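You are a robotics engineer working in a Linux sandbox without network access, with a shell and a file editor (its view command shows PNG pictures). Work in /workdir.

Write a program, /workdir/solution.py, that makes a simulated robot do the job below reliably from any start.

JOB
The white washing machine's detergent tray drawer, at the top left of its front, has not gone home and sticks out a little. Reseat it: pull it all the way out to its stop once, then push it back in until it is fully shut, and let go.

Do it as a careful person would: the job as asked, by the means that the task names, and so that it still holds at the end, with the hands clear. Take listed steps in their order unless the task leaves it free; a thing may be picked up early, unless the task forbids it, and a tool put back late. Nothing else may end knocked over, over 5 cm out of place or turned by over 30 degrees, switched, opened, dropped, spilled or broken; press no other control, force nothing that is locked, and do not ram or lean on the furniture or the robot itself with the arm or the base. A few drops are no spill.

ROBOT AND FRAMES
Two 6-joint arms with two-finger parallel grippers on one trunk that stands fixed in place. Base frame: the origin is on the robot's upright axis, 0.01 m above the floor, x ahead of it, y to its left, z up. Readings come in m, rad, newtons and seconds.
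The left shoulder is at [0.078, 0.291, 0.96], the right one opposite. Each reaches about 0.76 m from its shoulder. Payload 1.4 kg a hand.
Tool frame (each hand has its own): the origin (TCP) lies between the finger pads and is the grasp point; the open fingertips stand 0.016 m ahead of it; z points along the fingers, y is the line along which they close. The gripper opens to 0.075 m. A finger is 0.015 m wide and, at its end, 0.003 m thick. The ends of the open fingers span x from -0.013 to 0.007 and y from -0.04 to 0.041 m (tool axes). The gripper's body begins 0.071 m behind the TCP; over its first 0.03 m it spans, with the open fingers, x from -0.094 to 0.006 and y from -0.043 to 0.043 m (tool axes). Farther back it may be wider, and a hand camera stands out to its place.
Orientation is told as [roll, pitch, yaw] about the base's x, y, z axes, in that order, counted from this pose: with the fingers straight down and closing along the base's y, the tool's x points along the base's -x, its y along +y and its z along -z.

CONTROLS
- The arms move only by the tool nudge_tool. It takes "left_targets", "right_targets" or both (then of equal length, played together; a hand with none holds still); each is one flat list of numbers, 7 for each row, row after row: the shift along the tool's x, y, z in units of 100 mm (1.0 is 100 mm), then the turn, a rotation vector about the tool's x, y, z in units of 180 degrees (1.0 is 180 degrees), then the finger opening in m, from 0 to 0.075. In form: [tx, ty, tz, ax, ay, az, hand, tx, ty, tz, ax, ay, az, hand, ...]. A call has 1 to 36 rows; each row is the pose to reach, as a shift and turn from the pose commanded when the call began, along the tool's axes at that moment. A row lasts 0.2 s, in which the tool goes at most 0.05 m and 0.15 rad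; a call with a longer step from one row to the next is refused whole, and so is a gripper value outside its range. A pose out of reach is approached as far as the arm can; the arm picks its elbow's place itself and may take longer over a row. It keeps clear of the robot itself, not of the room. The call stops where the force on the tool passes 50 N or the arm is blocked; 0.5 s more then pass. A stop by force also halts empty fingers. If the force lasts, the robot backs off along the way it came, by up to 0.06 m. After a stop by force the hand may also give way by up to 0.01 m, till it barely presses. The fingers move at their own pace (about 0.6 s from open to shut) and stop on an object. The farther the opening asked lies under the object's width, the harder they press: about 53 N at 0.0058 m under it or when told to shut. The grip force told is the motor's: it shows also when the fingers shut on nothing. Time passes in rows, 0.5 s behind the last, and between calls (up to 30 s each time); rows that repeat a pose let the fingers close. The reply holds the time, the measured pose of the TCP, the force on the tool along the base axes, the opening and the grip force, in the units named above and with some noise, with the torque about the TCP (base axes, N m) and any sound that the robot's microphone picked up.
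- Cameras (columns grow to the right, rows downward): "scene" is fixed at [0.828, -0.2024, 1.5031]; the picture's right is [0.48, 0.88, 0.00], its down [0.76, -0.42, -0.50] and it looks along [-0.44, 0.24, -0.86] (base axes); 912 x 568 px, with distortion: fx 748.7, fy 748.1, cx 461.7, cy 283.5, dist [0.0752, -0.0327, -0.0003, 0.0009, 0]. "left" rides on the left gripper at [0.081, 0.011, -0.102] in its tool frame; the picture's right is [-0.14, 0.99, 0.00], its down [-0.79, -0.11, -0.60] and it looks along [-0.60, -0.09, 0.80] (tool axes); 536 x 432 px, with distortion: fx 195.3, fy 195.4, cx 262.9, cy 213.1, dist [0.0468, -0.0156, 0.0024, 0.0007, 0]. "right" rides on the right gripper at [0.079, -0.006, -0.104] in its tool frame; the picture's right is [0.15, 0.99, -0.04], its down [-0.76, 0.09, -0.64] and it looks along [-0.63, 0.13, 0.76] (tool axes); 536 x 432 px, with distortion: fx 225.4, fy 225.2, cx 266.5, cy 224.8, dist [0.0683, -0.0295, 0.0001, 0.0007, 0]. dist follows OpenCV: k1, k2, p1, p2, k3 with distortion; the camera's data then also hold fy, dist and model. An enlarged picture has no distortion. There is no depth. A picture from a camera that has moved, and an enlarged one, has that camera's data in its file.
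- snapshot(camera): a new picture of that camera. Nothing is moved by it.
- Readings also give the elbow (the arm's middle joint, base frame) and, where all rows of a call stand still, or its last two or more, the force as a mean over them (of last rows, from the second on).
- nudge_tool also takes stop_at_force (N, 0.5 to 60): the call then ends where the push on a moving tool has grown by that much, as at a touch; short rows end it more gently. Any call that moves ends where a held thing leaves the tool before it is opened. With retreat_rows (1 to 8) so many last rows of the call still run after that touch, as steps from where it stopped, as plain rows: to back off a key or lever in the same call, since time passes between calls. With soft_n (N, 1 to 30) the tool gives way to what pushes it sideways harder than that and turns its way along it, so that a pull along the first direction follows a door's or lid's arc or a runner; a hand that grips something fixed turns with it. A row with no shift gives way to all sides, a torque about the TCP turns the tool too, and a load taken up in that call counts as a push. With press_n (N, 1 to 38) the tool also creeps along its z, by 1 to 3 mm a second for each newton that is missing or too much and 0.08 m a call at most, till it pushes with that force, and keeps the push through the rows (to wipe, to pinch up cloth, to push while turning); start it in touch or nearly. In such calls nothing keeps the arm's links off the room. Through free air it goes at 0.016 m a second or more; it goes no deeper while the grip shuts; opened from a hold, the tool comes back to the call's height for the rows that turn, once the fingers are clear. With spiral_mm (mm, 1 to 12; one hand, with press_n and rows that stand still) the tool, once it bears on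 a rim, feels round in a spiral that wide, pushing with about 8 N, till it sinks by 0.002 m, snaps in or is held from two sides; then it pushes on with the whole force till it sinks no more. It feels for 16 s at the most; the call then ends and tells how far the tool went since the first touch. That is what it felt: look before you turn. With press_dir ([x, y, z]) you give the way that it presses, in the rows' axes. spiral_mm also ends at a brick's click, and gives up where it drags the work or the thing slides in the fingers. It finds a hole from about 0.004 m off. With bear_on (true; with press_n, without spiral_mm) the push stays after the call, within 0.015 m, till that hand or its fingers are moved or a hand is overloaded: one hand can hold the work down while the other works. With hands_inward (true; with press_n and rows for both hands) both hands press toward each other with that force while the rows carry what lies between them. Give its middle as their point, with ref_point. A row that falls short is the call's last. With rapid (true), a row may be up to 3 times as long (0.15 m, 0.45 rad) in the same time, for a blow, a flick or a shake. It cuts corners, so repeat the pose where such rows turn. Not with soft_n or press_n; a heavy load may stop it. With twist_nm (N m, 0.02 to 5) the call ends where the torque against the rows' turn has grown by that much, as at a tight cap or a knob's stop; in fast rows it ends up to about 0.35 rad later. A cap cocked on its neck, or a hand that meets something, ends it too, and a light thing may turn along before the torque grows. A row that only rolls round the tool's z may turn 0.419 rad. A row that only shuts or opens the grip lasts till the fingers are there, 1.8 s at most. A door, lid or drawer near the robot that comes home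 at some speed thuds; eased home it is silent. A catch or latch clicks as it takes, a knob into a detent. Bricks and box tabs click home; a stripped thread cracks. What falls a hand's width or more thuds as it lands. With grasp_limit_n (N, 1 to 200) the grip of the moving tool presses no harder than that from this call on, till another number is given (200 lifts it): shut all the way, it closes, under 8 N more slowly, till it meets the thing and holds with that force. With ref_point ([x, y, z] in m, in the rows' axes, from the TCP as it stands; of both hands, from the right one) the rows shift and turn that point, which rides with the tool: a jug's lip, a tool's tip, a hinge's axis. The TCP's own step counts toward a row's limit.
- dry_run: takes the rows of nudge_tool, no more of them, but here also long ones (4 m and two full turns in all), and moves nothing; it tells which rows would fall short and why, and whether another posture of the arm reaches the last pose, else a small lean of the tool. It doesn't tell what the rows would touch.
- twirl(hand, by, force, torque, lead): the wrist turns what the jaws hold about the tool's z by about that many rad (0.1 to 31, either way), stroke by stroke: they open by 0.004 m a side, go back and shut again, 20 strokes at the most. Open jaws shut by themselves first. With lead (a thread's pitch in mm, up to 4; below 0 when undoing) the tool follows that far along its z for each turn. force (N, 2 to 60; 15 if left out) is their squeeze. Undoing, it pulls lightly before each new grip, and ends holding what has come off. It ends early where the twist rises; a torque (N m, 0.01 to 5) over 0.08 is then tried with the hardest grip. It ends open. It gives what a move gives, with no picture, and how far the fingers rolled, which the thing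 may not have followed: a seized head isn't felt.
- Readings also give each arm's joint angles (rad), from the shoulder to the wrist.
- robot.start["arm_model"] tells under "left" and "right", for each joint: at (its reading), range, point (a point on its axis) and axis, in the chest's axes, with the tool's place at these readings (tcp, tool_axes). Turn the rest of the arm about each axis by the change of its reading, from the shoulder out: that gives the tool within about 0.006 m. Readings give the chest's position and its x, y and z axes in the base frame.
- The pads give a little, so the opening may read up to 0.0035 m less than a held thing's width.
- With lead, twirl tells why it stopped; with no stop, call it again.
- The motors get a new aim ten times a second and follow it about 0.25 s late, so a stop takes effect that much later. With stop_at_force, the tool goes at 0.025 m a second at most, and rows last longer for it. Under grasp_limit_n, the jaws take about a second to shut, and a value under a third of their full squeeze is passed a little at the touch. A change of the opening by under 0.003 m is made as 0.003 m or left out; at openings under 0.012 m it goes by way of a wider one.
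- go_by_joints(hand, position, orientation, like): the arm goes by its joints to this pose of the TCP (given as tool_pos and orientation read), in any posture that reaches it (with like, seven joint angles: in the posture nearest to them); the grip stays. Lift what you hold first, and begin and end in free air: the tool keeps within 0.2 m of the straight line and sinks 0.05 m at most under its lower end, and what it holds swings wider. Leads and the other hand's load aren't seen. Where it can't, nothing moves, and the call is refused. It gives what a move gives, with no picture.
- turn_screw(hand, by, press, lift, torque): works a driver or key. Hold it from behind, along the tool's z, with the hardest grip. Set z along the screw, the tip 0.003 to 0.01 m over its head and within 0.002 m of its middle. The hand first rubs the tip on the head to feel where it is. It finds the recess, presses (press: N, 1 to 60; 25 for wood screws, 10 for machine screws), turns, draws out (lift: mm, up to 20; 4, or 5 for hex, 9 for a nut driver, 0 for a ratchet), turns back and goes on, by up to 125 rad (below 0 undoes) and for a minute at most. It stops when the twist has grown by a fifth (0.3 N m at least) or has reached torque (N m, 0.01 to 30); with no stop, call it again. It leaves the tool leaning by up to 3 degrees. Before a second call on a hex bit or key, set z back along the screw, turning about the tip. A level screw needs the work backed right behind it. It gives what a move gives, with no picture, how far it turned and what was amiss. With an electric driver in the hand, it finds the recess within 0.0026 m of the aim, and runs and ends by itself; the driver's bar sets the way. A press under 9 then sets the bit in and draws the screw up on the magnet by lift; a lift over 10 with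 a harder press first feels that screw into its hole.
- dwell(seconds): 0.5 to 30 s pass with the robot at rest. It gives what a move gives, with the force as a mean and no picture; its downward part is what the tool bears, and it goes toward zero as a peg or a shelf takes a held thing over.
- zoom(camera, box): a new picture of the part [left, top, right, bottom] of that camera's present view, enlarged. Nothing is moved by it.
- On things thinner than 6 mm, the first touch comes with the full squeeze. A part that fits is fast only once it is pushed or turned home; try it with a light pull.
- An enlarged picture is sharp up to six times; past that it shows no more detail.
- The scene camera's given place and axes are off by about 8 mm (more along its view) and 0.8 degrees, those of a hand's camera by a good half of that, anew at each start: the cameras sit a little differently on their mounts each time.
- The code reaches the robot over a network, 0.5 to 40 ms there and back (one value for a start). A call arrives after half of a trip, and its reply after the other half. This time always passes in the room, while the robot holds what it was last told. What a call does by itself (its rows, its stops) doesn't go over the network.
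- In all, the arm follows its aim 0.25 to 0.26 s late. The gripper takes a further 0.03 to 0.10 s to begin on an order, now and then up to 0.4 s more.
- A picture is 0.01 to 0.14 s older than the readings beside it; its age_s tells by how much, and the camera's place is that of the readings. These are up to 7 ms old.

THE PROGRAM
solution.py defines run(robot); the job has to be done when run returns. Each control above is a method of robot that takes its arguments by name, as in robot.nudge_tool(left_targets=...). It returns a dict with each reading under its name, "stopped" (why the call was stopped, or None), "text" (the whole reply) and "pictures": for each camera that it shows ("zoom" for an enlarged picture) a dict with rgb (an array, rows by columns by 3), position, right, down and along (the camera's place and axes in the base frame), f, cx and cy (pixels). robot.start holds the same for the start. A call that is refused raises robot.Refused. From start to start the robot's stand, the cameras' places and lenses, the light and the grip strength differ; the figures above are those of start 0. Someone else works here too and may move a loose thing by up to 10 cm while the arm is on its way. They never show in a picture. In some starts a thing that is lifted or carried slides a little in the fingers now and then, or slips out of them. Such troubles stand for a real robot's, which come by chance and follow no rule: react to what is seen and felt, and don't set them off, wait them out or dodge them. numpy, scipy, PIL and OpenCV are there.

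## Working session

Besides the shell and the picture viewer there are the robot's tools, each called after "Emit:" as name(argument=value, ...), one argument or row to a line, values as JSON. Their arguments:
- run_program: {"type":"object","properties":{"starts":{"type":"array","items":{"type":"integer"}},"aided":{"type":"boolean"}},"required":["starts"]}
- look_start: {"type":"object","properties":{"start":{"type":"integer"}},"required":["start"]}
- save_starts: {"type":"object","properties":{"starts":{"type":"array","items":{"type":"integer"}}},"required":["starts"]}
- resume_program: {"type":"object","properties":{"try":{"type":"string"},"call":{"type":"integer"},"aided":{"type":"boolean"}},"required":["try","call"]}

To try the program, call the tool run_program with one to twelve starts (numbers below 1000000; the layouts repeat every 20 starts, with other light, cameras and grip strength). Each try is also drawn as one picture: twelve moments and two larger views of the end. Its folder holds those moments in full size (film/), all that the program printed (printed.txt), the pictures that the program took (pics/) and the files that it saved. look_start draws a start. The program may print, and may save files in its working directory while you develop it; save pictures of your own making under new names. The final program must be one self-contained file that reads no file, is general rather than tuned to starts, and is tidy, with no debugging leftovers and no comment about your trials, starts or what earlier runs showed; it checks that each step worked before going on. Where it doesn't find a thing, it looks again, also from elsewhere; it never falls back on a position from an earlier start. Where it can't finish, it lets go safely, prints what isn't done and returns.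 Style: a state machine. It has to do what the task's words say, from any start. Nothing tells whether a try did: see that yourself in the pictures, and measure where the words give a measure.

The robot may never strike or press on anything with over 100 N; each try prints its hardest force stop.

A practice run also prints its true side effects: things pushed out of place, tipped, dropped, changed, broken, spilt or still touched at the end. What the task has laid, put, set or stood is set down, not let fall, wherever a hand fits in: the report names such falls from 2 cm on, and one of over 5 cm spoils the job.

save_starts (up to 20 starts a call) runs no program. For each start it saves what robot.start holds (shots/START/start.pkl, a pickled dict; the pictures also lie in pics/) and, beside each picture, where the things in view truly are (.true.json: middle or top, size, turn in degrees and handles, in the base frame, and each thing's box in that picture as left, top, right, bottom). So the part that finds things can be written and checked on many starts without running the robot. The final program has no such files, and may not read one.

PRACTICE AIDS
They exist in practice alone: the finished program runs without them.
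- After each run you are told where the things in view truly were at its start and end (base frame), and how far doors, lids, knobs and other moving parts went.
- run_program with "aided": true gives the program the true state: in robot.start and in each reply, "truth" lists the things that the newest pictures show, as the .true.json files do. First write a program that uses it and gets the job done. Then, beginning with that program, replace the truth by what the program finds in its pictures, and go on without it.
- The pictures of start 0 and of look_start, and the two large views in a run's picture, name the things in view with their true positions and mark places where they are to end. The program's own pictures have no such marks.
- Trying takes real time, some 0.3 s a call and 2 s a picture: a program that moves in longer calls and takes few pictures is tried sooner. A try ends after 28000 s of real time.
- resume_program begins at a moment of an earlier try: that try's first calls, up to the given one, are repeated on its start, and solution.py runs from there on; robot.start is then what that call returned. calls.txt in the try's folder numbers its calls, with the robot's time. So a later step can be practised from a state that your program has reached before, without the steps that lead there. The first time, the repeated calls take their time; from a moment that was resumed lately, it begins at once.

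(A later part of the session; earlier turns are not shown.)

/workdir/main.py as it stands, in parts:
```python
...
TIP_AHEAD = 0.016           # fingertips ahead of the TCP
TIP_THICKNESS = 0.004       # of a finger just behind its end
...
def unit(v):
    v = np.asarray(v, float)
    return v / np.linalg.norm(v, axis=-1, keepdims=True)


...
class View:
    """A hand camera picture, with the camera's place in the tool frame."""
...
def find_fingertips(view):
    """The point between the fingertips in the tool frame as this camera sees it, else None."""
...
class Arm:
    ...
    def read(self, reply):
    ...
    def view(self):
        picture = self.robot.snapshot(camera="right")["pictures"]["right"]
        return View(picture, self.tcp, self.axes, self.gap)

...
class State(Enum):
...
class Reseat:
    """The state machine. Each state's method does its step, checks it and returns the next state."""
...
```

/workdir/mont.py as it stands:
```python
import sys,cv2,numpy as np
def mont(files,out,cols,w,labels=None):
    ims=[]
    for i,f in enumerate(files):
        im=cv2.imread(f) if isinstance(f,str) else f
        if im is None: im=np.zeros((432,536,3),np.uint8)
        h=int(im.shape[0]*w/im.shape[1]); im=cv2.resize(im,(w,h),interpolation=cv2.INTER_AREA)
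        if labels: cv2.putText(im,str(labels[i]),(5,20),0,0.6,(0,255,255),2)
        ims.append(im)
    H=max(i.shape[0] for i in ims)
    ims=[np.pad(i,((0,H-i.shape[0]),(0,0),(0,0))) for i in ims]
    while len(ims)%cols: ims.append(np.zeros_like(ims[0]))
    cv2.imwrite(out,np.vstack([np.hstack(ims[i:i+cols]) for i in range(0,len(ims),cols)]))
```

View /workdir/runs/020_start91442/film.png

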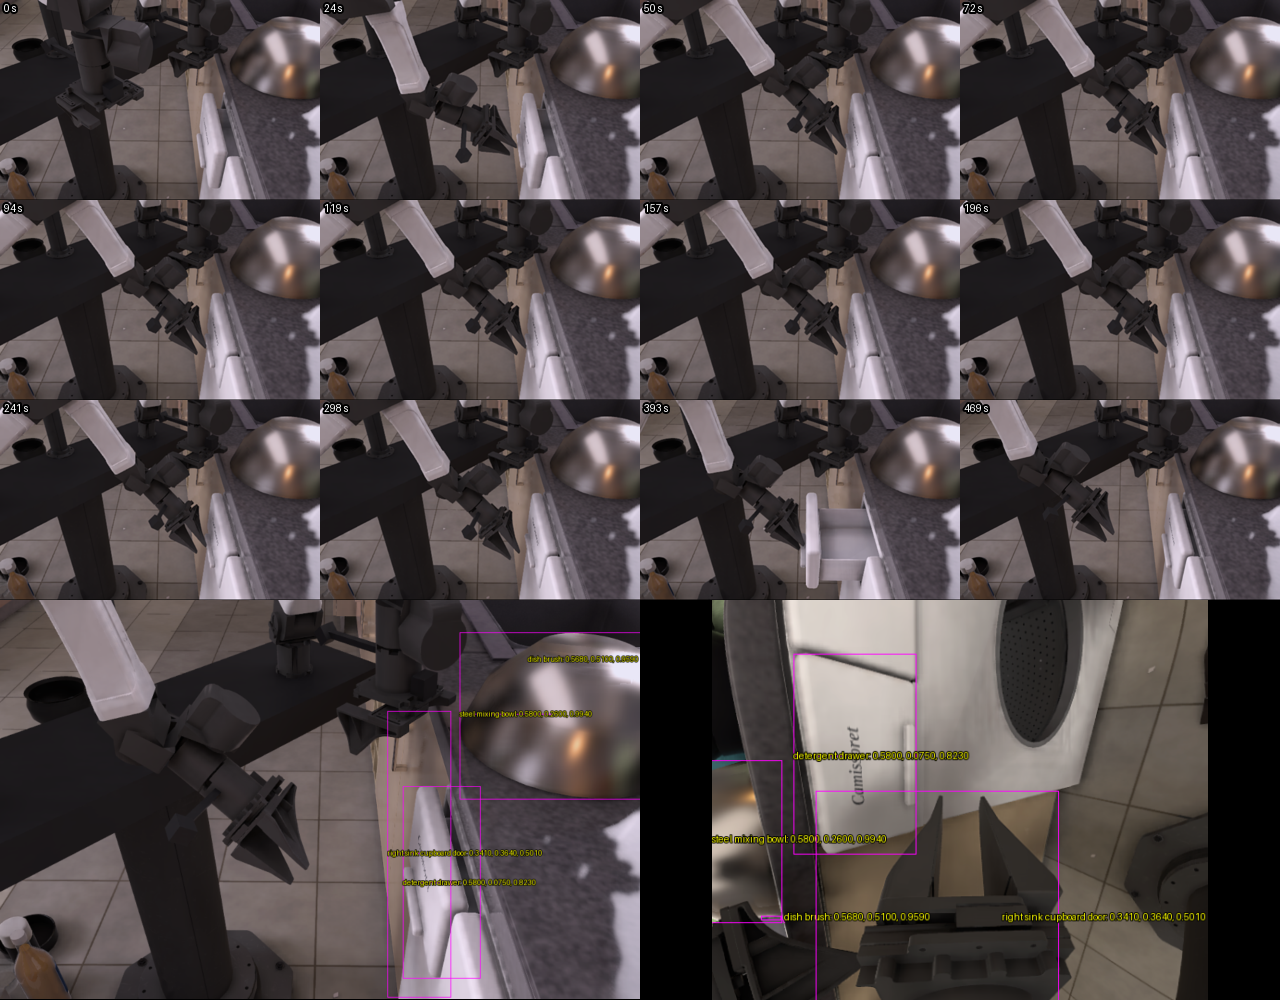

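```bash
cd /workdir && grep -n "^==" runs/020_start91442/dev.txt | tr '\n' ' '; echo; awk '/^== grip/{f=1} f' runs/020_start91442/dev.txt | cut -c1-150 | head -80; grep -B12 "^== grip" runs/020_start91442/dev.txt | cut -c1-150
cat main.py devlog.py > solution.py; cat >> solution.py <<'E'
Reseat.reach = lambda self: State.END
E
```

```text
1:== search 3:== search 7:== survey 13:== reach 113:== release 117:== reach 235:== release 239:== reach 357:== release 361:== reach 479:== release 483:== reach 494:== release 498:== reach 609:== release 613:== reach 729:== release 733:== reach 848:== release 852:== reach 912:== grip 915:== pull 932:== push 998:== release 1005:== withdraw 
== grip
  t 323.2 cmd [2. 0. 0.] pos [ -5.7   7.  -51.1] F [-9.7  1.8  6.8] gap 20.1 -0.0   
  t 324.5 cmd [1. 0. 0.] pos [ -4.7   7.1 -49.8] F [-10.1   1.    7. ] gap 16.0 -0.0   
== pull
  t 326.4 cmd [-3.  0.  0.] pos [ -4.7   7.1 -49.6] F [-3.7  1.4  5.1] gap 15.9 -0.0   
  t 328.3 cmd [-3. -0.  0.] pos [ -5.1   7.3 -49.5] F [0.9 0.4 2.3] gap 15.9 0.0   
  t 330.2 cmd [-3. -0.  0.] pos [ -5.6   7.5 -49.3] F [3.6 1.  1.2] gap 15.7 0.0001   
  t 332.2 cmd [-3. -0.  0.] pos [ -6.    7.5 -49.4] F [4.8 0.6 1.1] gap 15.5 0.0001   
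  t 334.1 cmd [-3. -0.  0.] pos [ -7.3   7.3 -49.5] F [6.3 1.3 0.3] gap 15.4 0.0015   
  t 336.0 cmd [-3. -0.  0.] pos [-10.4   7.2 -49.8] F [ 5.1  0.4 -0.7] gap 15.4 0.0044   
  t 337.9 cmd [-3. -0.  0.] pos [-13.8   7.8 -49.4] F [5.5 0.  0.7] gap 15.4 0.0078   
  t 343.8 cmd [-40.   0.   0.] pos [-52.4   8.9 -50. ] F [ 5.1 -0.3 -1.6] gap 15.3 0.0462   
  t 349.8 cmd [-40.   0.   0.] pos [-92.8   9.2 -50.3] F [ 4.5  0.1 -2.7] gap 15.3 0.0866   
  t 355.7 cmd [-40.   0.   0.] pos [-133.2    9.1  -50. ] F [ 4.3 -2.3 -4.3] gap 15.3 0.1271   
  t 360.5 cmd [-40.   0.   0.] pos [-164.9    8.8  -49.9] F [-0.3 -0.8  0.4] gap 15.3 0.1589  the force on the tool changed by a  
  t 362.4 cmd [-3. -0.  0.] pos [-165.     8.9  -49.8] F [ 3.4 -0.5 -0.8] gap 15.3 0.1589   
  t 364.4 cmd [-3. -0.  0.] pos [-165.1    9.2  -49.6] F [ 6.8 -1.8 -3.7] gap 15.3 0.1589   
  t 366.3 cmd [-3. -0.  0.] pos [-165.3    9.1  -49.6] F [10.5 -2.2 -4.9] gap 15.3 0.1589   
  t 368.2 cmd [-3. -0.  0.] pos [-165.6    9.4  -49.9] F [13.2 -3.6 -6. ] gap 15.2 0.1589   
  t 370.1 cmd [-2.7  0.   0. ] pos [-167.1    9.2  -50.6] F [15.6 -4.8 -9. ] gap 15.2 0.1589   
== push
  t 371.8 cmd [ 2.3 -0.   0. ] pos [-165.4    9.1  -49.9] F [12.4 -4.2 -7.7] gap 15.2 0.1589   
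  t 373.8 cmd [2.7 0.  0. ] pos [-165.4    9.   -50.1] F [10.4 -3.3 -6.1] gap 15.2 0.1589   
  t 375.7 cmd [ 3. -0.  0.] pos [-165.1    8.8  -50.2] F [ 5.  -2.6 -3.3] gap 15.1 0.1589   
  t 377.6 cmd [3. 0. 0.] pos [-165.     8.8  -50.3] F [ 0.8 -3.8 -2.1] gap 15.1 0.1589   
  t 379.5 cmd [3. 0. 0.] pos [-165.1    8.8  -50.2] F [-0.9 -3.  -1.2] gap 15.1 0.1589   
  t 381.4 cmd [3. 0. 0.] pos [-164.5    8.7  -50.3] F [-3.6 -1.4  0. ] gap 15.0 0.1581   
  t 383.4 cmd [3. 0. 0.] pos [-162.2    8.8  -50.3] F [-4.6 -1.6  0.1] gap 15.0 0.1563   
  t 385.3 cmd [3. 0. 0.] pos [-160.4    8.9  -50.3] F [-5.  -1.1  1.1] gap 15.0 0.1543   
  t 387.2 cmd [3. 0. 0.] pos [-157.     8.8  -50.3] F [-4.2 -1.7  1.2] gap 15.0 0.151   
  t 393.1 cmd [40. -0.  0.] pos [-119.5    7.4  -49.7] F [-5.1 -0.4  4.2] gap 15.0 0.1137   
  t 399.0 cmd [40. -0.  0.] pos [-81.4   7.  -49.2] F [-6.2  0.5  3.8] gap 14.8 0.076   
  t 404.9 cmd [40. -0.  0.] pos [-41.4   7.4 -48.9] F [-6.5  0.9  4.4] gap 14.7 0.036   
  t 409.1 cmd [40. -0.  0.] pos [-17.4   7.8 -48.3] F [-7.3  0.1  2.8] gap 14.6 0.0124  SHORT out of reach, approached as far as the arm can: row 18 (
right joints allow a turn about  
  t 411.0 cmd [3. 0. 0.] pos [-17.3   7.7 -48.2] F [-7.1  0.2  4.7] gap 14.6 0.0123  SHORT out of reach, approached as far as the arm can: row 7 (row 
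right joints allow a turn about th 
  t 412.9 cmd [3. 0. 0.] pos [-17.3   7.7 -48.2] F [-7.7 -0.6  3.8] gap 14.5 0.0123  SHORT out of reach, approached as far as the arm can: row 7 (row 
right joints allow a turn about th 
  t 414.4 cmd [3. 0. 0.] pos [-17.3   7.7 -48.2] F [-5.9  0.2  2.8] gap 14.5 0.0123  SHORT out of reach, approached as far as the arm can: row 5 (row 
right joints allow a turn about th 
  t 416.3 cmd [3. 0. 0.] pos [-15.6   7.5 -48.2] F [-4.8  0.3  2.4] gap 14.5 0.0105   
  t 417.9 cmd [3. 0. 0.] pos [-15.6   7.5 -48.2] F [-5.6 -0.8  2.3] gap 14.5 0.0105  SHORT out of reach, approached as far as the arm can: row 5 (row 
right joints allow a turn about th 
  t 419.8 cmd [3. 0. 0.] pos [-15.5   7.6 -48.2] F [-5.4  0.   3.2] gap 14.5 0.0105  SHORT out of reach, approached as far as the arm can: row 7 (row 
right joints allow a turn about th 
  t 421.3 cmd [3. 0. 0.] pos [-15.5   7.6 -48.2] F [-6.2 -0.1  2.8] gap 14.5 0.0104  SHORT out of reach, approached as far as the arm can: row 5 (row 
right joints allow a turn about th 
  t 422.8 cmd [3. 0. 0.] pos [-15.5   7.6 -48.2] F [-5.3 -0.5  2.5] gap 14.5 0.0104  SHORT out of reach, approached as far as the arm can: row 5 (row 
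right joints allow a turn about th 
  t 424.7 cmd [3. 0. 0.] pos [-15.5   7.6 -48.2] F [-5.9  0.   2.8] gap 14.4 0.0104   
  t 426.2 cmd [3. 0. 0.] pos [-15.5   7.6 -48.1] F [-5.8 -0.2  2.5] gap 14.4 0.0104  SHORT out of reach, approached as far as the arm can: row 5 (row 
right joints allow a turn about th 
  t 427.8 cmd [3. 0. 0.] pos [-15.5   7.6 -48.1] F [-4.7 -0.6  2.9] gap 14.4 0.0104  SHORT out of reach, approached as far as the arm can: row 5 (row 
right joints allow a turn about th 
  t 429.5 cmd [3. 0. 0.] pos [-15.5   7.6 -48.1] F [-4.5 -0.1  3. ] gap 14.4 0.0104  SHORT out of reach, approached as far as the arm can: row 6 (row 
right joints allow a turn about th 
  t 431.4 cmd [3. 0. 0.] pos [-15.5   7.6 -48.1] F [-5.1 -0.7  2.8] gap 14.4 0.0103   
  t 433.1 cmd [3. 0. 0.] pos [-15.5   7.7 -48.1] F [-5.5  0.3  2.3] gap 14.4 0.0103  SHORT out of reach, approached as far as the arm can: row 6 (row 
right joints allow a turn about th 
  t 434.6 cmd [3. 0. 0.] pos [-15.5   7.7 -48.1] F [-6.2  0.1  2.9] gap 14.4 0.0103  SHORT out of reach, approached as far as the arm can: row 5 (row 
right joints allow a turn about th 
  t 436.6 cmd [3. 0. 0.] pos [-15.4   7.6 -48.1] F [-5.   0.5  2. ] gap 14.3 0.0103   
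  t 438.1 cmd [3. 0. 0.] pos [-15.4   7.6 -48.1] F [-5.2 -0.4  3. ] gap 14.3 0.0103  SHORT out of reach, approached as far as the arm can: row 5 (row 
right joints allow a turn about th 
  t 440.0 cmd [3. 0. 0.] pos [-15.4   7.6 -48.1] F [-5.6 -0.2  2.7] gap 14.3 0.0102   
  t 441.9 cmd [3. 0. 0.] pos [-15.4   7.6 -48.1] F [-6.3 -0.5  2.2] gap 14.3 0.0102   
  t 443.2 cmd [3. 0. 0.] pos [-15.4   7.6 -48.1] F [-5.1 -0.3  2.6] gap 14.3 0.0102  SHORT out of reach, approached as far as the arm can: row 4 (row 
right joints allow a turn about th 
  t 445.1 cmd [3. 0. 0.] pos [-15.4   7.6 -48.1] F [-5.5  1.   2.3] gap 14.3 0.0102   
  t 446.7 cmd [3. 0. 0.] pos [-15.4   7.6 -48.1] F [-5.6 -0.8  1.6] gap 14.3 0.0102  SHORT out of reach, approached as far as the arm can: row 5 (row 
right joints allow a turn about th 
  t 448.6 cmd [3. 0. 0.] pos [-15.3   7.7 -48.1] F [-4.4 -0.3  2.9] gap 14.2 0.0102   
  t 450.1 cmd [3. 0. 0.] pos [-15.3   7.7 -48.1] F [-5.2  0.1  3.4] gap 14.2 0.0101  SHORT out of reach, approached as far as the arm can: row 5 (row 
right joints allow a turn about th 
  t 451.6 cmd [3. 0. 0.] pos [-15.3   7.7 -48.1] F [-5.3 -0.1  1.4] gap 14.2 0.0101  SHORT out of reach, approached as far as the arm can: row 5 (row 
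right joints allow a turn about th 
  t 453.3 cmd [3. 0. 0.] pos [-15.3   7.7 -48.1] F [-5.  -0.9  3. ] gap 14.2 0.0101  SHORT out of reach, approached as far as the arm can: row 6 (row 
right joints allow a turn about th 
  t 454.8 cmd [3. 0. 0.] pos [-15.3   7.7 -48.1] F [-5.4 -0.3  2.5] gap 14.2 0.0101  SHORT out of reach, approached as far as the arm can: row 5 (row 
     look True tip [ 6.8 -2.4 -3.9] drawn -19.3
  t 319.2 cmd [ 2.   0.  -2.7] pos [ -8.2   7.1 -53.4] F [-8.8 -0.3  5.5] gap 28.2 -0.0  SHORT out of reach, approached as far as the arm can: row 1 (
right joints allow a turn about th 
     look True tip [ 6.8 -2.4 -3.9] drawn -19.3
  t 320.0 cmd [ 2.   0.  -2.7] pos [ -8.2   7.1 -53.4] F [-7.9  0.2  5.2] gap 28.2 -0.0  SHORT out of reach, approached as far as the arm can: row 1 (
right joints allow a turn about th 
     look True tip [ 6.8 -2.4 -3.9] drawn -19.3
  t 320.8 cmd [ 2.   0.  -2.7] pos [ -8.2   7.1 -53.4] F [-7.1  0.3  5.5] gap 28.2 -0.0  SHORT out of reach, approached as far as the arm can: row 1 (
right joints allow a turn about th 
     look True tip [ 6.8 -2.4 -3.9] drawn -19.3
  t 322.0 cmd [ 2.   0.  -2.7] pos [ -8.    6.8 -53.7] F [-12.6   1.    7.7] gap 28.1 -0.0   
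     look True tip [ 7.  -2.8 -4. ] drawn -19.5
== grip
```

Emit:
run_program(
  starts=[91442],
  aided=true,
)

```text
start 91442: the program ran to its end; ended at 19 s after 18 calls; force stops 0; side effects: none; picture: runs/021_start91442/film.png
truly, at the start (base frame, m): detergent drawer middle [0.57, 0.067, 0.823], slid to 0.0212 (shut 0.0, open 0.159); steel mixing bowl middle [0.58, 0.26, 0.994], turned -106.0 degrees; washing machine programme dial middle [0.71, -0.147, 0.829], turned to 0.0 degrees (shut 0.0, open 300.0); dish brush middle [0.568, 0.51, 0.959], turned -123.0 degrees; right sink cupboard door middle [0.341, 0.364, 0.501], turned to 0.0 degrees (shut 0.0, open 88.0)
truly, at the end (base frame, m): detergent drawer middle [0.57, 0.067, 0.823], slid to 0.0212 (shut 0.0, open 0.159); steel mixing bowl middle [0.58, 0.26, 0.994], turned -106.0 degrees; washing machine programme dial middle [0.71, -0.147, 0.829], turned to 0.0 degrees (shut 0.0, open 300.0); dish brush middle [0.568, 0.51, 0.959], turned -123.0 degrees; washing machine power key middle [0.826, -0.264, 0.801], slid to -0.0 (shut 0.0, open 0.003); right sink cupboard door middle [0.341, 0.364, 0.501], turned to 0.0 degrees (shut 0.0, open 88.0)
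truly, parts that move: detergent drawer slides from 0 (shut) to 159 (open) mm: 21.2 at the start, 21.2 to 21.2 on the way, 21.2 at the end; washing machine programme dial turns from 0 (shut) to 300 (open) degrees: 0 at the start, 0 to 0 on the way, 0 at the end; right sink cupboard door turns from 0 (shut) to 88 (open) degrees: 0 at the start, 0 to 0 on the way, 0 at the end; washing machine power key slides from 0 (shut) to 3 (open) mm: -0 at the start, -0 to -0 on the way, -0 at the end
Not done: the drawer has not been pulled out to its stop.
Not done: the drawer has not been shut.
```

```bash
cd /workdir && cp main.py solution.py && ls runs/021_start91442 runs/021_start91442/pics | tr '\n' ' '; cat > tipdbg.py <<'E'
import pickle,sys,glob,numpy as np,cv2
from main import *
from mont import mont
def load(p):
    out=[]
    with open(p,'rb') as f:
        while True:
            try: out.append(pickle.load(f))
            except EOFError: return out
def flat_tip(view):
    cell, size = 0.0002, 400
    sight = np.array([0, 0, TIP_AHEAD]) - view.eye
    across = np.array([0.0, 1.0, 0.0])
    outward = unit(np.cross(across, sight))
    rows, columns = (np.indices((size, size)) - (size - 1) / 2) * cell
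    pixels = view.pixels(sight + rows[..., None] * outward + columns[..., None] * across)
    return cv2.remap(view.gray, pixels.astype(np.float32), None, cv2.INTER_LINEAR, borderMode=cv2.BORDER_REPLICATE)
if __name__=='__main__':
    A=[a for a in load(sys.argv[1]) if 'dist' in a[0] and np.any(a[0]['dist'])]
    ims=[];fl=[]
    for a in A:
        v=View(*a); print(find_fingertips(v), v.eye, v.gap)
        im=np.ascontiguousarray(np.asarray(a[0]['rgb'])[...,::-1])
        for s in(-1,1):
            p=v.pixels(np.array([0,s*v.gap/2,TIP_AHEAD])-v.eye); cv2.circle(im,tuple(int(x) for x in p),2,(0,0,255),-1)
        ims.append(im); fl.append(cv2.cvtColor((255*np.sqrt(flat_tip(v)/255)).astype(np.uint8),cv2.COLOR_GRAY2BGR))
    mont(ims[-4:]+fl[-4:]+ims[:3]+[ims[0]*0]+fl[:3],'m.png',4,380)
E
python3 tipdbg.py runs/021_start91442/views.pkl; ls runs/*/views.pkl | wc -l
```

```text
runs/021_start91442: calls.txt dev.txt film film.png pics printed.txt solution.py views.pkl  runs/021_start91442/pics: 000_left.json 000_left.png 000_right.json 000_right.png 000_scene.json 000_scene.png 002_right.json 002_right.png 005_right.json 005_right.png 006_zoom.json 006_zoom.png 008_right.json 008_right.png 009_zoom.json 009_zoom.png 012_right.json 012_right.png 014_right.json 014_right.png 015_zoom.json 015_zoom.png 018_right.json 018_right.png 019_zoom.json 019_zoom.png 021_right.json 021_right.png None [ 0.08394515 -0.0128223  -0.10659832] 0.0282
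[0.0013418  0.00196638 0.02338207] [ 0.08410647 -0.01275484 -0.10658703] 0.0282
None [ 0.0842697  -0.01264308 -0.1064117 ] 0.0282
None [ 0.08447097 -0.01278737 -0.10624438] 0.0282
None [ 0.08444384 -0.01274995 -0.10635439] 0.0282
None [ 0.08419254 -0.01244629 -0.10653382] 0.0282
None [ 0.08432255 -0.01280073 -0.1063174 ] 0.0282
60
```

View /workdir/m.png

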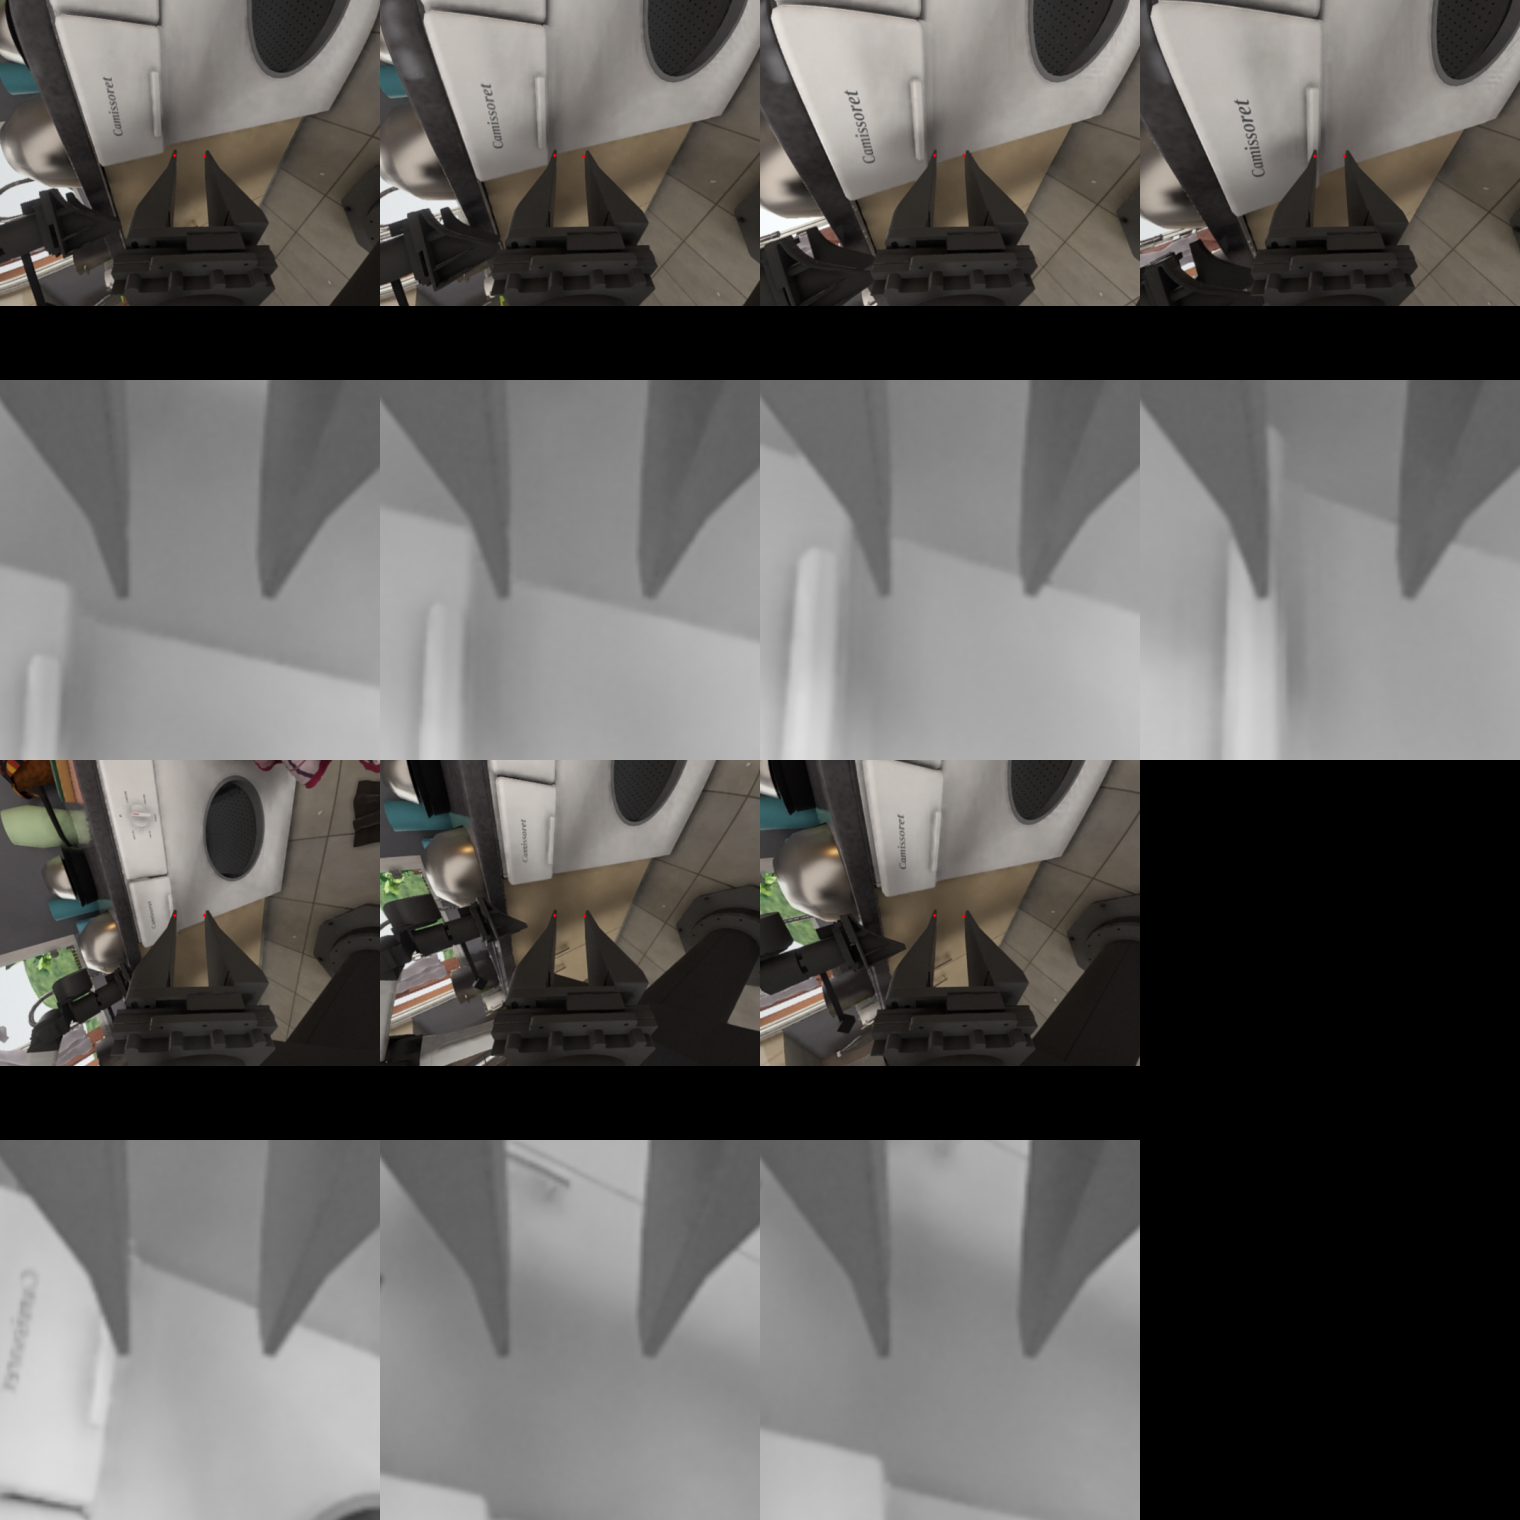

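```bash
cd /workdir && cat > tipset.py <<'E'
import glob,pickle,numpy as np
from tipdbg import *
D={}
for p in sorted(glob.glob('runs/*/views.pkl')):
    s=p.split('start')[1].split('/')[0]
    try: A=[a for a in load(p) if 'dist' in a[0] and np.any(a[0]['dist']) and abs(a[3]-0.028)<0.001]
    except Exception as e: print(p,e); continue
    if len(A)>=6: D[s]=[View(*a) for a in A[:8]]
for V in D.values():
    for v in V: v.gray=v.gray.astype(np.float16)
pickle.dump(D,open('/tmp/tipset.pkl','wb')); print(len(D),list(D))
E
python3 tipset.py; cat > tip2.py <<'E'
import pickle,numpy as np,cv2
from tipdbg import *
D=pickle.load(open('/tmp/tipset.pkl','rb'))
for V in D.values():
    for v in V: v.gray=v.gray.astype(np.float32)
np.set_printoptions(precision=1,suppress=True,linewidth=200)
if __name__=='__main__':
    cell,size=0.0002,400
    rows, columns = (np.indices((size, size)) - (size - 1) / 2) * cell
    for view in D['91442'][3:]:
        flat=cv2.GaussianBlur(flat_tip(view),(0,0),1.5); near=np.abs(rows)<0.018
        finger, ground = np.percentile(flat[near], [3, 60]); print(finger,ground)
        for share in (0.7,0.6,0.5,0.42,0.35,0.28,0.22):
            parts, count = label((flat < finger + share * (ground - finger)) & near); tips=[]
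            for part in (parts == k for k in range(1, count + 1)):
                end = part & (rows > rows[part].max() - 0.0015); shank = part & (rows > rows[part].max() - 0.008)
                if rows[part].min() < -0.017: tips.append((rows[part].max()*1e3, columns[end].mean()*1e3, shank.sum()*.04))
            print('  ',share,np.array(tips).ravel())
    for s,V in D.items():
        T=[find_fingertips(v) for v in V]; ok=[t for t in T if t is not None]
        print(s,''.join('x.'[t is not None] for t in T),np.median(ok,0)*1e3 if ok else None,np.ptp(ok,axis=0)*1e3 if ok else None)
    mont([cv2.cvtColor((255*np.sqrt(np.mean([flat_tip(v) for v in V[:6]],0)/255)).astype(np.uint8),cv2.COLOR_GRAY2BGR)[60:300] for V in D.values()],'m.png',7,220,list(D))
E
python3 tip2.py
```

```text
47 ['0', '2', '7', '100', '101', '102', '103', '104', '105', '106', '107', '108', '109', '110', '111', '112', '113', '114', '115', '116', '117', '118', '119', '120', '121', '122', '123', '127', '129', '131', '147', '167', '140', '154', '200', '201', '202', '203', '204', '205', '206', '207', '208', '209', '210', '211', '91442']
37.634525833129885 78.18698425292969
   0.7 [  6.7 -14.3  36.8   6.1  16.8  46.9]
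   0.6 [  6.3 -14.3  34.9   6.1  16.8  44.4]
   0.5 [  6.1 -14.3  33.    5.9  16.8  43.8]
   0.42 [  6.1 -14.3  30.4   5.7  16.8  43.3]
   0.35 [  5.9 -14.2  29.4   5.7  16.8  41.6]
   0.28 [  5.7 -14.2  28.3   5.5  16.8  41.1]
   0.22 [  5.7 -14.2  26.3   5.5  16.8  39.1]
39.58590663909912 92.67936401367187
   0.7 [ 17.9 -18.3  59.9]
   0.6 [  6.7 -14.3  37.    6.3  17.   47.  -16.7   0.7   0.6]
   0.5 [  6.3 -14.2  34.2   6.1  17.   45.2]
   0.42 [  6.1 -14.2  32.2   5.9  17.   44.1]
   0.35 [  5.9 -14.2  30.4   5.7  17.   43.1]
   0.28 [  5.7 -14.1  29.1   5.7  17.   40.5]
   0.22 [  5.7 -14.1  26.6   5.5  17.   39.7]
43.70213584899902 103.74622039794922
   0.7 [ 17.9 -18.2  87.7]
   0.6 [ 17.9 -19.   63.    5.5  17.2  51.9]
   0.5 [  6.1 -14.1  36.3   5.3  17.3  49.2]
   0.42 [  5.9 -14.   32.5   5.3  17.3  46.5]
   0.35 [  5.7 -14.   29.8   5.1  17.3  45.8]
   0.28 [  5.5 -13.9  28.4   5.1  17.3  42.9]
   0.22 [  5.3 -13.9  26.4   4.9  17.3  42.1]
39.41541847229004 97.93324584960938
   0.7 [17.9 -7.  41.6]
   0.6 [17.9 -7.2 31.3]
   0.5 [  5.7 -14.3  31.    6.1  16.8  44.5]
   0.42 [  5.7 -14.2  28.7   5.9  16.8  43.4]
   0.35 [  5.5 -14.3  27.6   5.7  16.9  42.7]
   0.28 [  5.5 -14.3  25.5   5.7  16.9  40.4]
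   0.22 [  5.3 -14.3  24.6   5.5  16.9  39.3]
0 ........ [ 4.8 -2.1 13.7] [0.5 0.7 1. ]
2 .......x [ 6.9  4.6 20.9] [0.4 0.4 0.6]
7 xx...x.. [-0.1  0.7 15.6] [0.6 0.5 0.7]
100 ........ [ 2.8 -4.1 16.6] [1.2 0.4 1.2]
101 xx...... [ 3.5 -4.8 16.9] [0.9 0.6 1.5]
102 ....x... [ 4.4 -3.4 15.9] [0.5 0.7 1.1]
103 x...xxxx [-5.7  0.8 20.3] [1.5 0.3 1.6]
104 xx...... [ 4.2 -1.3 20.9] [1.1 0.6 1.9]
105 ......xx [ 3.4 -1.6 12.8] [0.5 0.3 1.3]
106 ..x.xxxx [ 5.2 -0.1 23.2] [0.3 0.5 1.2]
107 xx...... [-0.6  1.1 21.7] [1.5 0.3 2.4]
108 .....xxx [1.1 1.3 9.8] [0.8 0.4 1. ]
109 ........ [ 2.6 -1.3 18.8] [1.1 0.4 1.8]
110 ........ [ 3.  -0.3 17.4] [ 8.6  1.5 14.5]
111 ......xx [ 1.1  4.  23. ] [0.4 0.6 0.8]
112 xx...xx. [-0.6  0.2 22.1] [1.4 0.4 4.4]
113 ........ [-1.  -2.  26.3] [1.7 0.6 3. ]
114 ........ [ 4.3 -1.8 18.3] [1.7 0.6 2.9]
115 x.....xx [ 4.5  0.6 22.4] [1.1 0.7 4.7]
116 x.....xx [ 4.4 -2.8 18. ] [2.2 0.8 3.6]
117 x....x.. [ 7.6  4.7 15.1] [2.  0.7 3.9]
118 ........ [-2.8  0.1 16.1] [2.8 1.  4. ]
119 ....xxxx [-2.2  7.  20.1] [0.8 0.6 1.2]
120 ....x... [ 4.4 -0.  16.9] [1.  0.6 2.4]
121 xx...x.. [-4.6  0.8 23.3] [2.4 0.5 3.8]
122 ........ [ 4.5 -5.5 17.7] [1.  0.4 1.8]
123 xx...xxx [ 5.  -1.  12.9] [0.7 0.2 0.5]
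127 xx...xxx [ 6.7  3.6 18.7] [1.  0.3 1.1]
129 ...xxx.x [-4.1  1.6 24.1] [1.8 0.7 2.7]
131 ....xxxx [-3.6 -1.8 22.3] [0.1 0.4 1.3]
147 xx...... [ 0.2  5.6 25.6] [0.9 0.7 1.7]
167 xx...... [-0.7 -0.6 17.8] [1.4 0.5 1.9]
140 ...xxxxx [ 0.2 -0.3 23. ] [0.1 0.5 0.4]
154 .......x [ 3.  -0.7 17. ] [1.7 0.1 1.9]
200 ........ [14.1  0.7 14.4] [1.4 0.5 1.9]
201 xx...... [ 1.7 -0.7 14.3] [1.8 0.8 3.2]
202 ........ [ 1.6  0.2 20.2] [0.8 0.6 0.9]
203 xx...xx. [ 4.5  0.4 16.4] [1.3 0.1 1.7]
204 xx...... [ 5.6 -1.6 11.4] [2.5 0.8 4.7]
205 x...xxxx [ 7.7  8.9 20.2] [0.8 0.6 1.6]
206 ........ [ 3.4 -0.5 22. ] [0.7 0.4 1.9]
207 xx...xxx [ 0.2  1.6 12.1] [0.4 0.3 0.2]
208 .......x [ 4.3 -0.2 21.4] [0.9 0.5 1. ]
209 ...x.xxx [ 3.8 -1.  14. ] [0.8 0.6 1.3]
210 ........ [10.6 -3.  11.8] [1.2 0.7 1.6]
211 ..x..... [ 5.2 -4.4  9.9] [1.1 0.5 2.1]
91442 x.xxxxx [ 1.3  2.  23.4] [0. 0. 0.]
```

View /workdir/m.png

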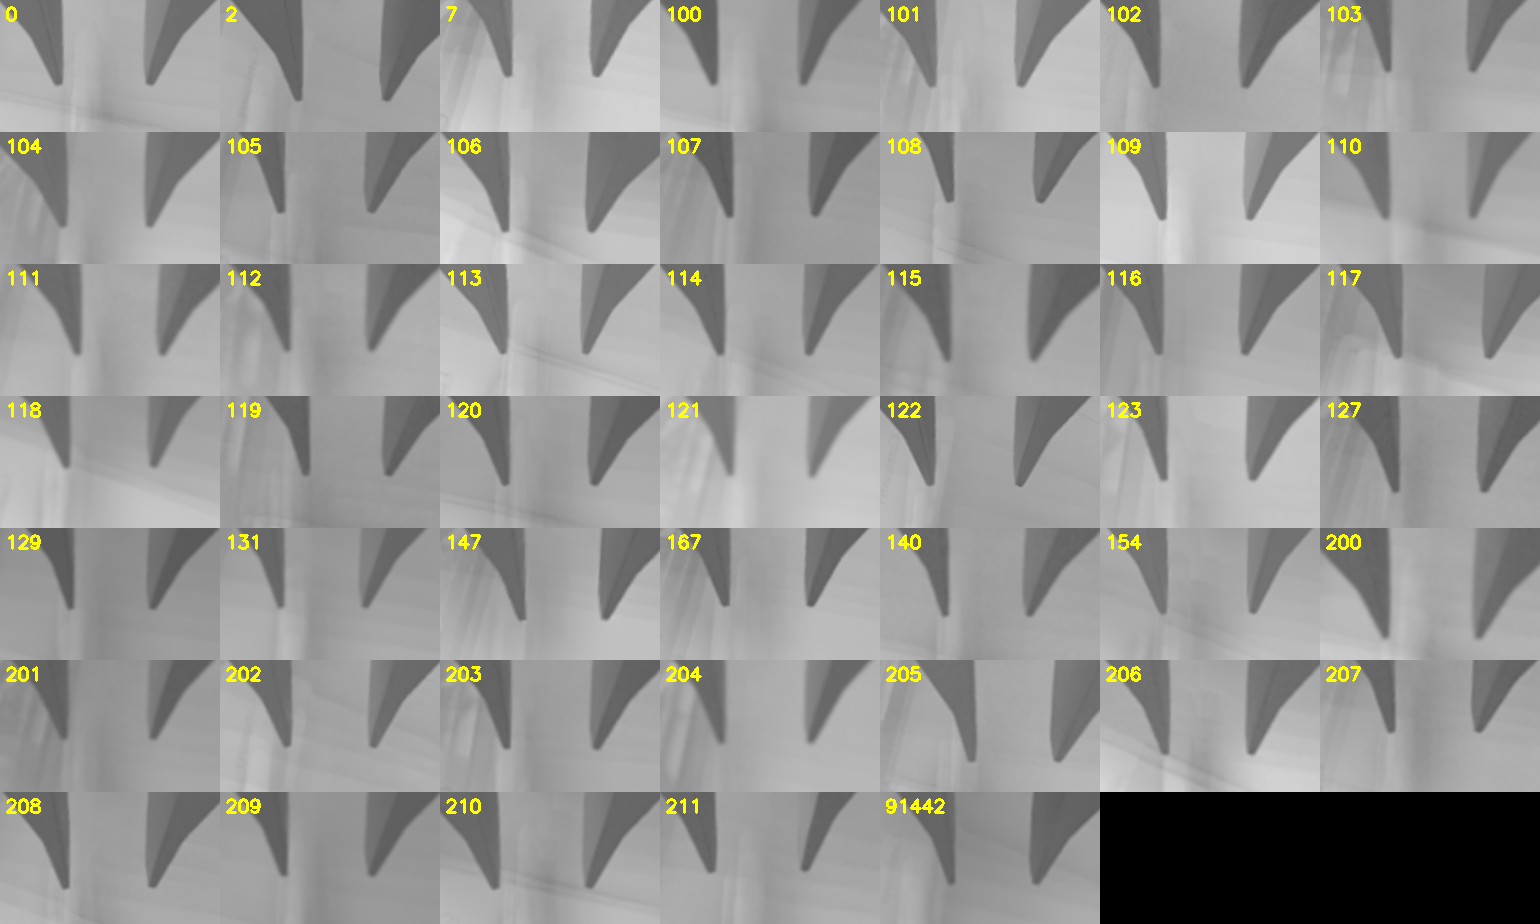

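```bash
cd /workdir && cat > tip3.py <<'E'
from tip2 import *
def ff(views,dbg=False):
    cell, size = 0.0002, 400
    view=views[-1]
    sight = np.array([0, 0, TIP_AHEAD]) - view.eye
    across = np.array([0.0, 1.0, 0.0])
    outward = unit(np.cross(across, sight))
    rows, columns = (np.indices((size, size)) - (size - 1) / 2) * cell
    pixels = view.pixels(sight + rows[..., None] * outward + columns[..., None] * across)
    blend=np.exp(np.mean([np.log(v.gray+1) for v in views],axis=0))
    flat = cv2.remap(blend, pixels.astype(np.float32), None, cv2.INTER_LINEAR, borderMode=cv2.BORDER_REPLICATE)
    flat = cv2.GaussianBlur(flat, (0, 0), 1.5)
    near = np.abs(rows) < 0.022
    finger, ground = np.percentile(flat[near], [3, 60]); out=[]
    for share in (0.5,0.42,0.35, 0.28, 0.22):
        parts, count = label((flat < finger + share * (ground - finger)) & near)
        tips = []
        for part in (parts == k for k in range(1, count + 1)):
            end = part & (rows > rows[part].max() - 0.0015)
            shank = part & (rows > rows[part].max() - 0.008)
            if rows[part].min() < -0.021 and 15e-6 < shank.sum() * cell ** 2 < 65e-6:
                tips.append((rows[part].max(), columns[end].mean(), shank.sum()))
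        if len(tips) == 2 and abs(tips[0][0] - tips[1][0]) < 0.002:
            middle = np.mean(tips, axis=0)
            scale = (view.gap + TIP_THICKNESS) / abs(tips[0][1] - tips[1][1])
            out.append(np.r_[(view.eye + (sight + middle[0] * outward + middle[1] * across) * scale)*1e3,scale*100,middle[0]*1e3,(tips[0][0]-tips[1][0])*1e3,tips[0][2]*.04,tips[1][2]*.04])
    return np.array(out)
for s,V in D.items():
    ok=[t for t in (find_fingertips(v) for v in V) if t is not None]
    o=ff(V[2:6] if s!='91442' else V[3:7])
    print(s.ljust(6),len(o),np.median(o,0),'ptp',np.ptp(o[:,:3],axis=0),'vs old',np.median(o[:,:3],0)-np.median(ok,0)*1e3,'eye y %.0f'%(V[0].eye[1]*1e3))
E
python3 tip3.py; python3 - <<'E'
import glob,re,numpy as np
rows=[];last=[]
for f in sorted(glob.glob('/workdir/runs/01[1347]_start*/dev.txt')):
    t=open(f).read()
    if '== reach' not in t: continue
    r=t.split('== reach')[1].split('==')[0]
    c=[float(x) for x in re.findall(r'cmd \[\s*(\S+)',r)]; F=[-float(x) for x in re.findall(r'F \[\s*(\S+)',r)]
    a=[float(x) for x in re.findall(r'tip \[\s*(\S+)',r)]; d=[float(x) for x in re.findall(r'drawn (\S+)',r)]
    if len(a)!=len(F): continue
    last.append(a[-1])
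    for i in range(len(a)):
        if a[i]>9: rows.append((F[i],(a[i-1]-a[i])/c[i] if i and c[i]>2.5 else 1,d[i]-(d[i-1] if i else 0),d[i]))
rows=np.array(rows); np.set_printoptions(precision=2,suppress=True)
print(len(rows),'force, advance share, drawn step, drawn'); print(np.percentile(rows,[0,1,5,50,95,99,100],axis=0)); print(np.sort(last))
E
```

```text
0      5 [ 4.9 -2.2 13.6 96.7  2.9  0.  37.3 38.8] ptp [0.1 0.  0.5] vs old [ 0.1 -0.1 -0. ] eye y -5
2      5 [  7.1   4.6  20.9 100.    8.7   0.   32.2  41. ] ptp [0.3 0.1 0.4] vs old [ 0.2 -0.   0.1] eye y -4
7      5 [ 0.4  1.  15.7 99.7  0.1  0.2 32.6 39.5] ptp [0.3 0.  0.4] vs old [0.5 0.3 0. ] eye y -9
100    5 [ 2.8 -4.2 16.5 99.2  2.6 -0.2 32.5 34.6] ptp [0.2 0.  1. ] vs old [-0.  -0.1 -0. ] eye y -5
101    5 [ 3.4 -4.7 16.8 99.2  3.3  0.2 35.9 38. ] ptp [0.1 0.1 1.1] vs old [-0.   0.  -0.1] eye y -11
102    5 [ 4.5 -3.4 16.4 98.5  4.   0.2 30.8 39.8] ptp [0.1 0.  1.1] vs old [0.1 0.  0.4] eye y -13
103    5 [ -5.6   0.7  20.5 104.8  -1.9   0.   28.2  37.7] ptp [0.1 0.  1. ] vs old [ 0.1 -0.1  0.2] eye y -12
104    5 [  4.6  -1.3  20.8 101.1   6.4   0.4  37.2  32.9] ptp [0.4 0.  0.6] vs old [ 0.4  0.1 -0.1] eye y -2
105    5 [ 3.2 -1.5 13.4 97.3  1.1  0.  30.5 41. ] ptp [0.1 0.  0.7] vs old [-0.2  0.1  0.5] eye y -14
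106    5 [  5.1  -0.3  23.1 102.    8.   -0.2  29.2  43.4] ptp [0.2 0.  0.6] vs old [-0.1 -0.2 -0.2] eye y -12
107    5 [  0.    1.4  21.1 102.9   2.8   0.2  30.3  37.3] ptp [0.2 0.  0.5] vs old [ 0.6  0.3 -0.6] eye y -7
108    5 [ 0.9  1.3 10.1 96.2 -2.7 -0.4 32.2 45.4] ptp [0.2 0.  0.3] vs old [-0.2 -0.1  0.3] eye y -12
109    5 [  2.6  -1.2  19.1 100.7   3.9   0.   32.3  38.4] ptp [0.  0.  0.8] vs old [0.  0.  0.2] eye y -10
110    5 [ 3.3 -0.2 16.8 99.2  3.2  0.6 33.1 30.3] ptp [0.1 0.  1.2] vs old [ 0.2  0.1 -0.6] eye y -2
111    5 [  1.1   4.2  23.3 103.7   4.8   0.   30.2  35.1] ptp [0.2 0.1 0.8] vs old [-0.   0.2  0.3] eye y -6
112    5 [ -0.4   0.2  23.2 104.3   3.5   0.   27.6  35.6] ptp [0.1 0.1 1.6] vs old [ 0.2 -0.1  1.1] eye y -9
113    5 [ -0.8  -2.   26.3 106.4   4.7   0.   35.5  33.8] ptp [0.2 0.  0.9] vs old [ 0.3 -0.  -0. ] eye y -2
114    5 [ 4.2 -2.  18.3 99.6  4.8  0.  33.2 35.9] ptp [0.1 0.  1. ] vs old [-0.1 -0.1 -0. ] eye y -7
115    5 [  4.8   0.5  21.9 101.7   7.1   0.4  31.4  37.6] ptp [0.3 0.2 2.2] vs old [ 0.3 -0.1 -0.5] eye y -9
116    5 [ 4.4 -2.9 18.2 99.6  4.9  0.2 34.  37. ] ptp [0.  0.1 1. ] vs old [-0.  -0.1  0.2] eye y -10
117    5 [ 7.6  4.5 15.4 96.7  6.1  0.2 33.  39.7] ptp [0.2 0.1 1. ] vs old [-0.  -0.2  0.3] eye y -7
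118    5 [ -2.7   0.   15.8 101.   -2.3   0.4  33.6  36.5] ptp [0.1 0.1 1.2] vs old [ 0.1 -0.1 -0.3] eye y -2
119    5 [ -2.3   7.2  21.3 103.9   0.9   0.   30.   43. ] ptp [0.2 0.1 0.8] vs old [-0.1  0.1  1.1] eye y -11
120    5 [ 4.4  0.1 17.5 99.1  4.5  0.  32.4 40.4] ptp [0.2 0.  0.6] vs old [0.1 0.1 0.6] eye y -9
121    5 [ -4.1   0.9  22.7 105.3   0.4  -0.6  28.6  33.4] ptp [0.1 0.  1.4] vs old [ 0.5  0.1 -0.7] eye y -6
122    5 [ 4.2 -5.6 17.7 99.3  4.5 -0.4 34.5 38.1] ptp [0.1 0.  0.6] vs old [-0.2 -0.2  0. ] eye y -8
123    5 [ 5.1 -1.  13.4 96.6  2.7  0.  29.8 38.7] ptp [0.1 0.  0.8] vs old [ 0.1 -0.   0.4] eye y -14
127    5 [ 6.4  3.6 18.9 99.1  7.   0.4 30.7 38.6] ptp [0.1 0.1 1. ] vs old [-0.3 -0.   0.2] eye y -9
129    5 [ -3.8   1.4  23.9 106.1   1.2   0.   26.5  37.7] ptp [0.2 0.  1.1] vs old [ 0.3 -0.1 -0.3] eye y -11
131    5 [ -3.4  -1.9  22.5 105.    0.8  -0.2  26.3  36.2] ptp [0.1 0.  1. ] vs old [ 0.1 -0.   0.2] eye y -13
147    5 [  0.1   5.8  25.5 105.3   5.2   0.6  33.8  39.8] ptp [0.4 0.1 1.7] vs old [-0.   0.2 -0.1] eye y -7
167    5 [ -0.7  -0.6  18.  101.4   0.5   0.   34.8  37. ] ptp [0.2 0.  0.5] vs old [-0.1 -0.   0.2] eye y -6
140    5 [ -0.3  -0.4  23.4 104.3   3.8  -0.2  27.2  39.5] ptp [0.2 0.1 0.8] vs old [-0.5 -0.1  0.4] eye y -14
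154    5 [ 2.9 -0.6 17.2 99.5  3.1  0.4 33.9 32.5] ptp [0.3 0.  0.7] vs old [-0.1  0.1  0.1] eye y -4
200    5 [14.2  0.7 14.5 93.6 11.7 -0.4 33.2 36.9] ptp [0.1 0.  1.2] vs old [0.1 0.  0.2] eye y -3
201    5 [ 1.3 -0.2 14.4 98.6  0.3  0.  34.1 31.2] ptp [0.1 0.  1.2] vs old [-0.4  0.4  0.1] eye y -6
202    5 [  1.8   0.1  20.  101.6   3.6  -0.2  35.   36.1] ptp [0.4 0.1 0.2] vs old [ 0.1 -0.1 -0.2] eye y -3
203    5 [ 4.4  0.4 16.3 98.5  3.9 -0.4 30.3 38.8] ptp [0.1 0.1 0.7] vs old [-0.1  0.  -0.1] eye y -10
204    5 [ 5.3 -1.6 11.9 95.6  2.   0.6 33.4 36. ] ptp [0.1 0.  1.2] vs old [-0.4 -0.   0.5] eye y -8
205    5 [ 7.8  9.2 20.4 99.4  9.   0.2 31.6 45.7] ptp [0.2 0.  0.6] vs old [0.2 0.3 0.2] eye y -11
206    5 [  3.3  -0.4  22.2 102.1   6.2   0.2  30.3  34.4] ptp [0.2 0.  0.6] vs old [-0.1  0.1  0.3] eye y -8
207    5 [ 0.3  1.5 12.4 97.7 -1.8  0.2 30.8 42.6] ptp [0.1 0.  0.7] vs old [ 0.  -0.1  0.2] eye y -13
208    5 [  4.1   0.2  21.8 101.7   6.6   0.4  30.3  38.4] ptp [0.2 0.  0.6] vs old [-0.2  0.4  0.4] eye y -10
209    5 [ 4.1 -0.9 14.1 97.3  2.4 -0.2 27.7 40.2] ptp [0.2 0.  0.6] vs old [0.3 0.1 0.1] eye y -12
210    5 [10.8 -3.  11.5 93.1  7.   0.6 37.4 33.8] ptp [0.1 0.  1. ] vs old [ 0.3  0.  -0.3] eye y -7
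211    5 [ 5.4 -4.4  9.5 94.3  0.8  0.4 36.1 33.2] ptp [0.2 0.  0.8] vs old [ 0.2  0.  -0.3] eye y -5
91442  5 [  1.9   1.8  23.8 103.5   5.8   0.   28.4  43.1] ptp [0.3 0.  0.5] vs old [ 0.6 -0.2  0.4] eye y -13
52 force, advance share, drawn step, drawn
[[ 2.2   0.75 -0.5  -0.5 ]
 [ 2.4   0.78 -0.4  -0.45]
 [ 2.6   0.88 -0.3  -0.3 ]
 [ 3.6   1.    0.    0.  ]
 [ 4.64  1.12  0.34  1.14]
 [ 5.    1.22  1.04  1.5 ]
 [ 5.2   1.26  1.6   1.6 ]]
[0.  0.3 1.2 1.6 1.6 1.7 1.8 2.1 2.2 2.2 2.6 3.5]
```

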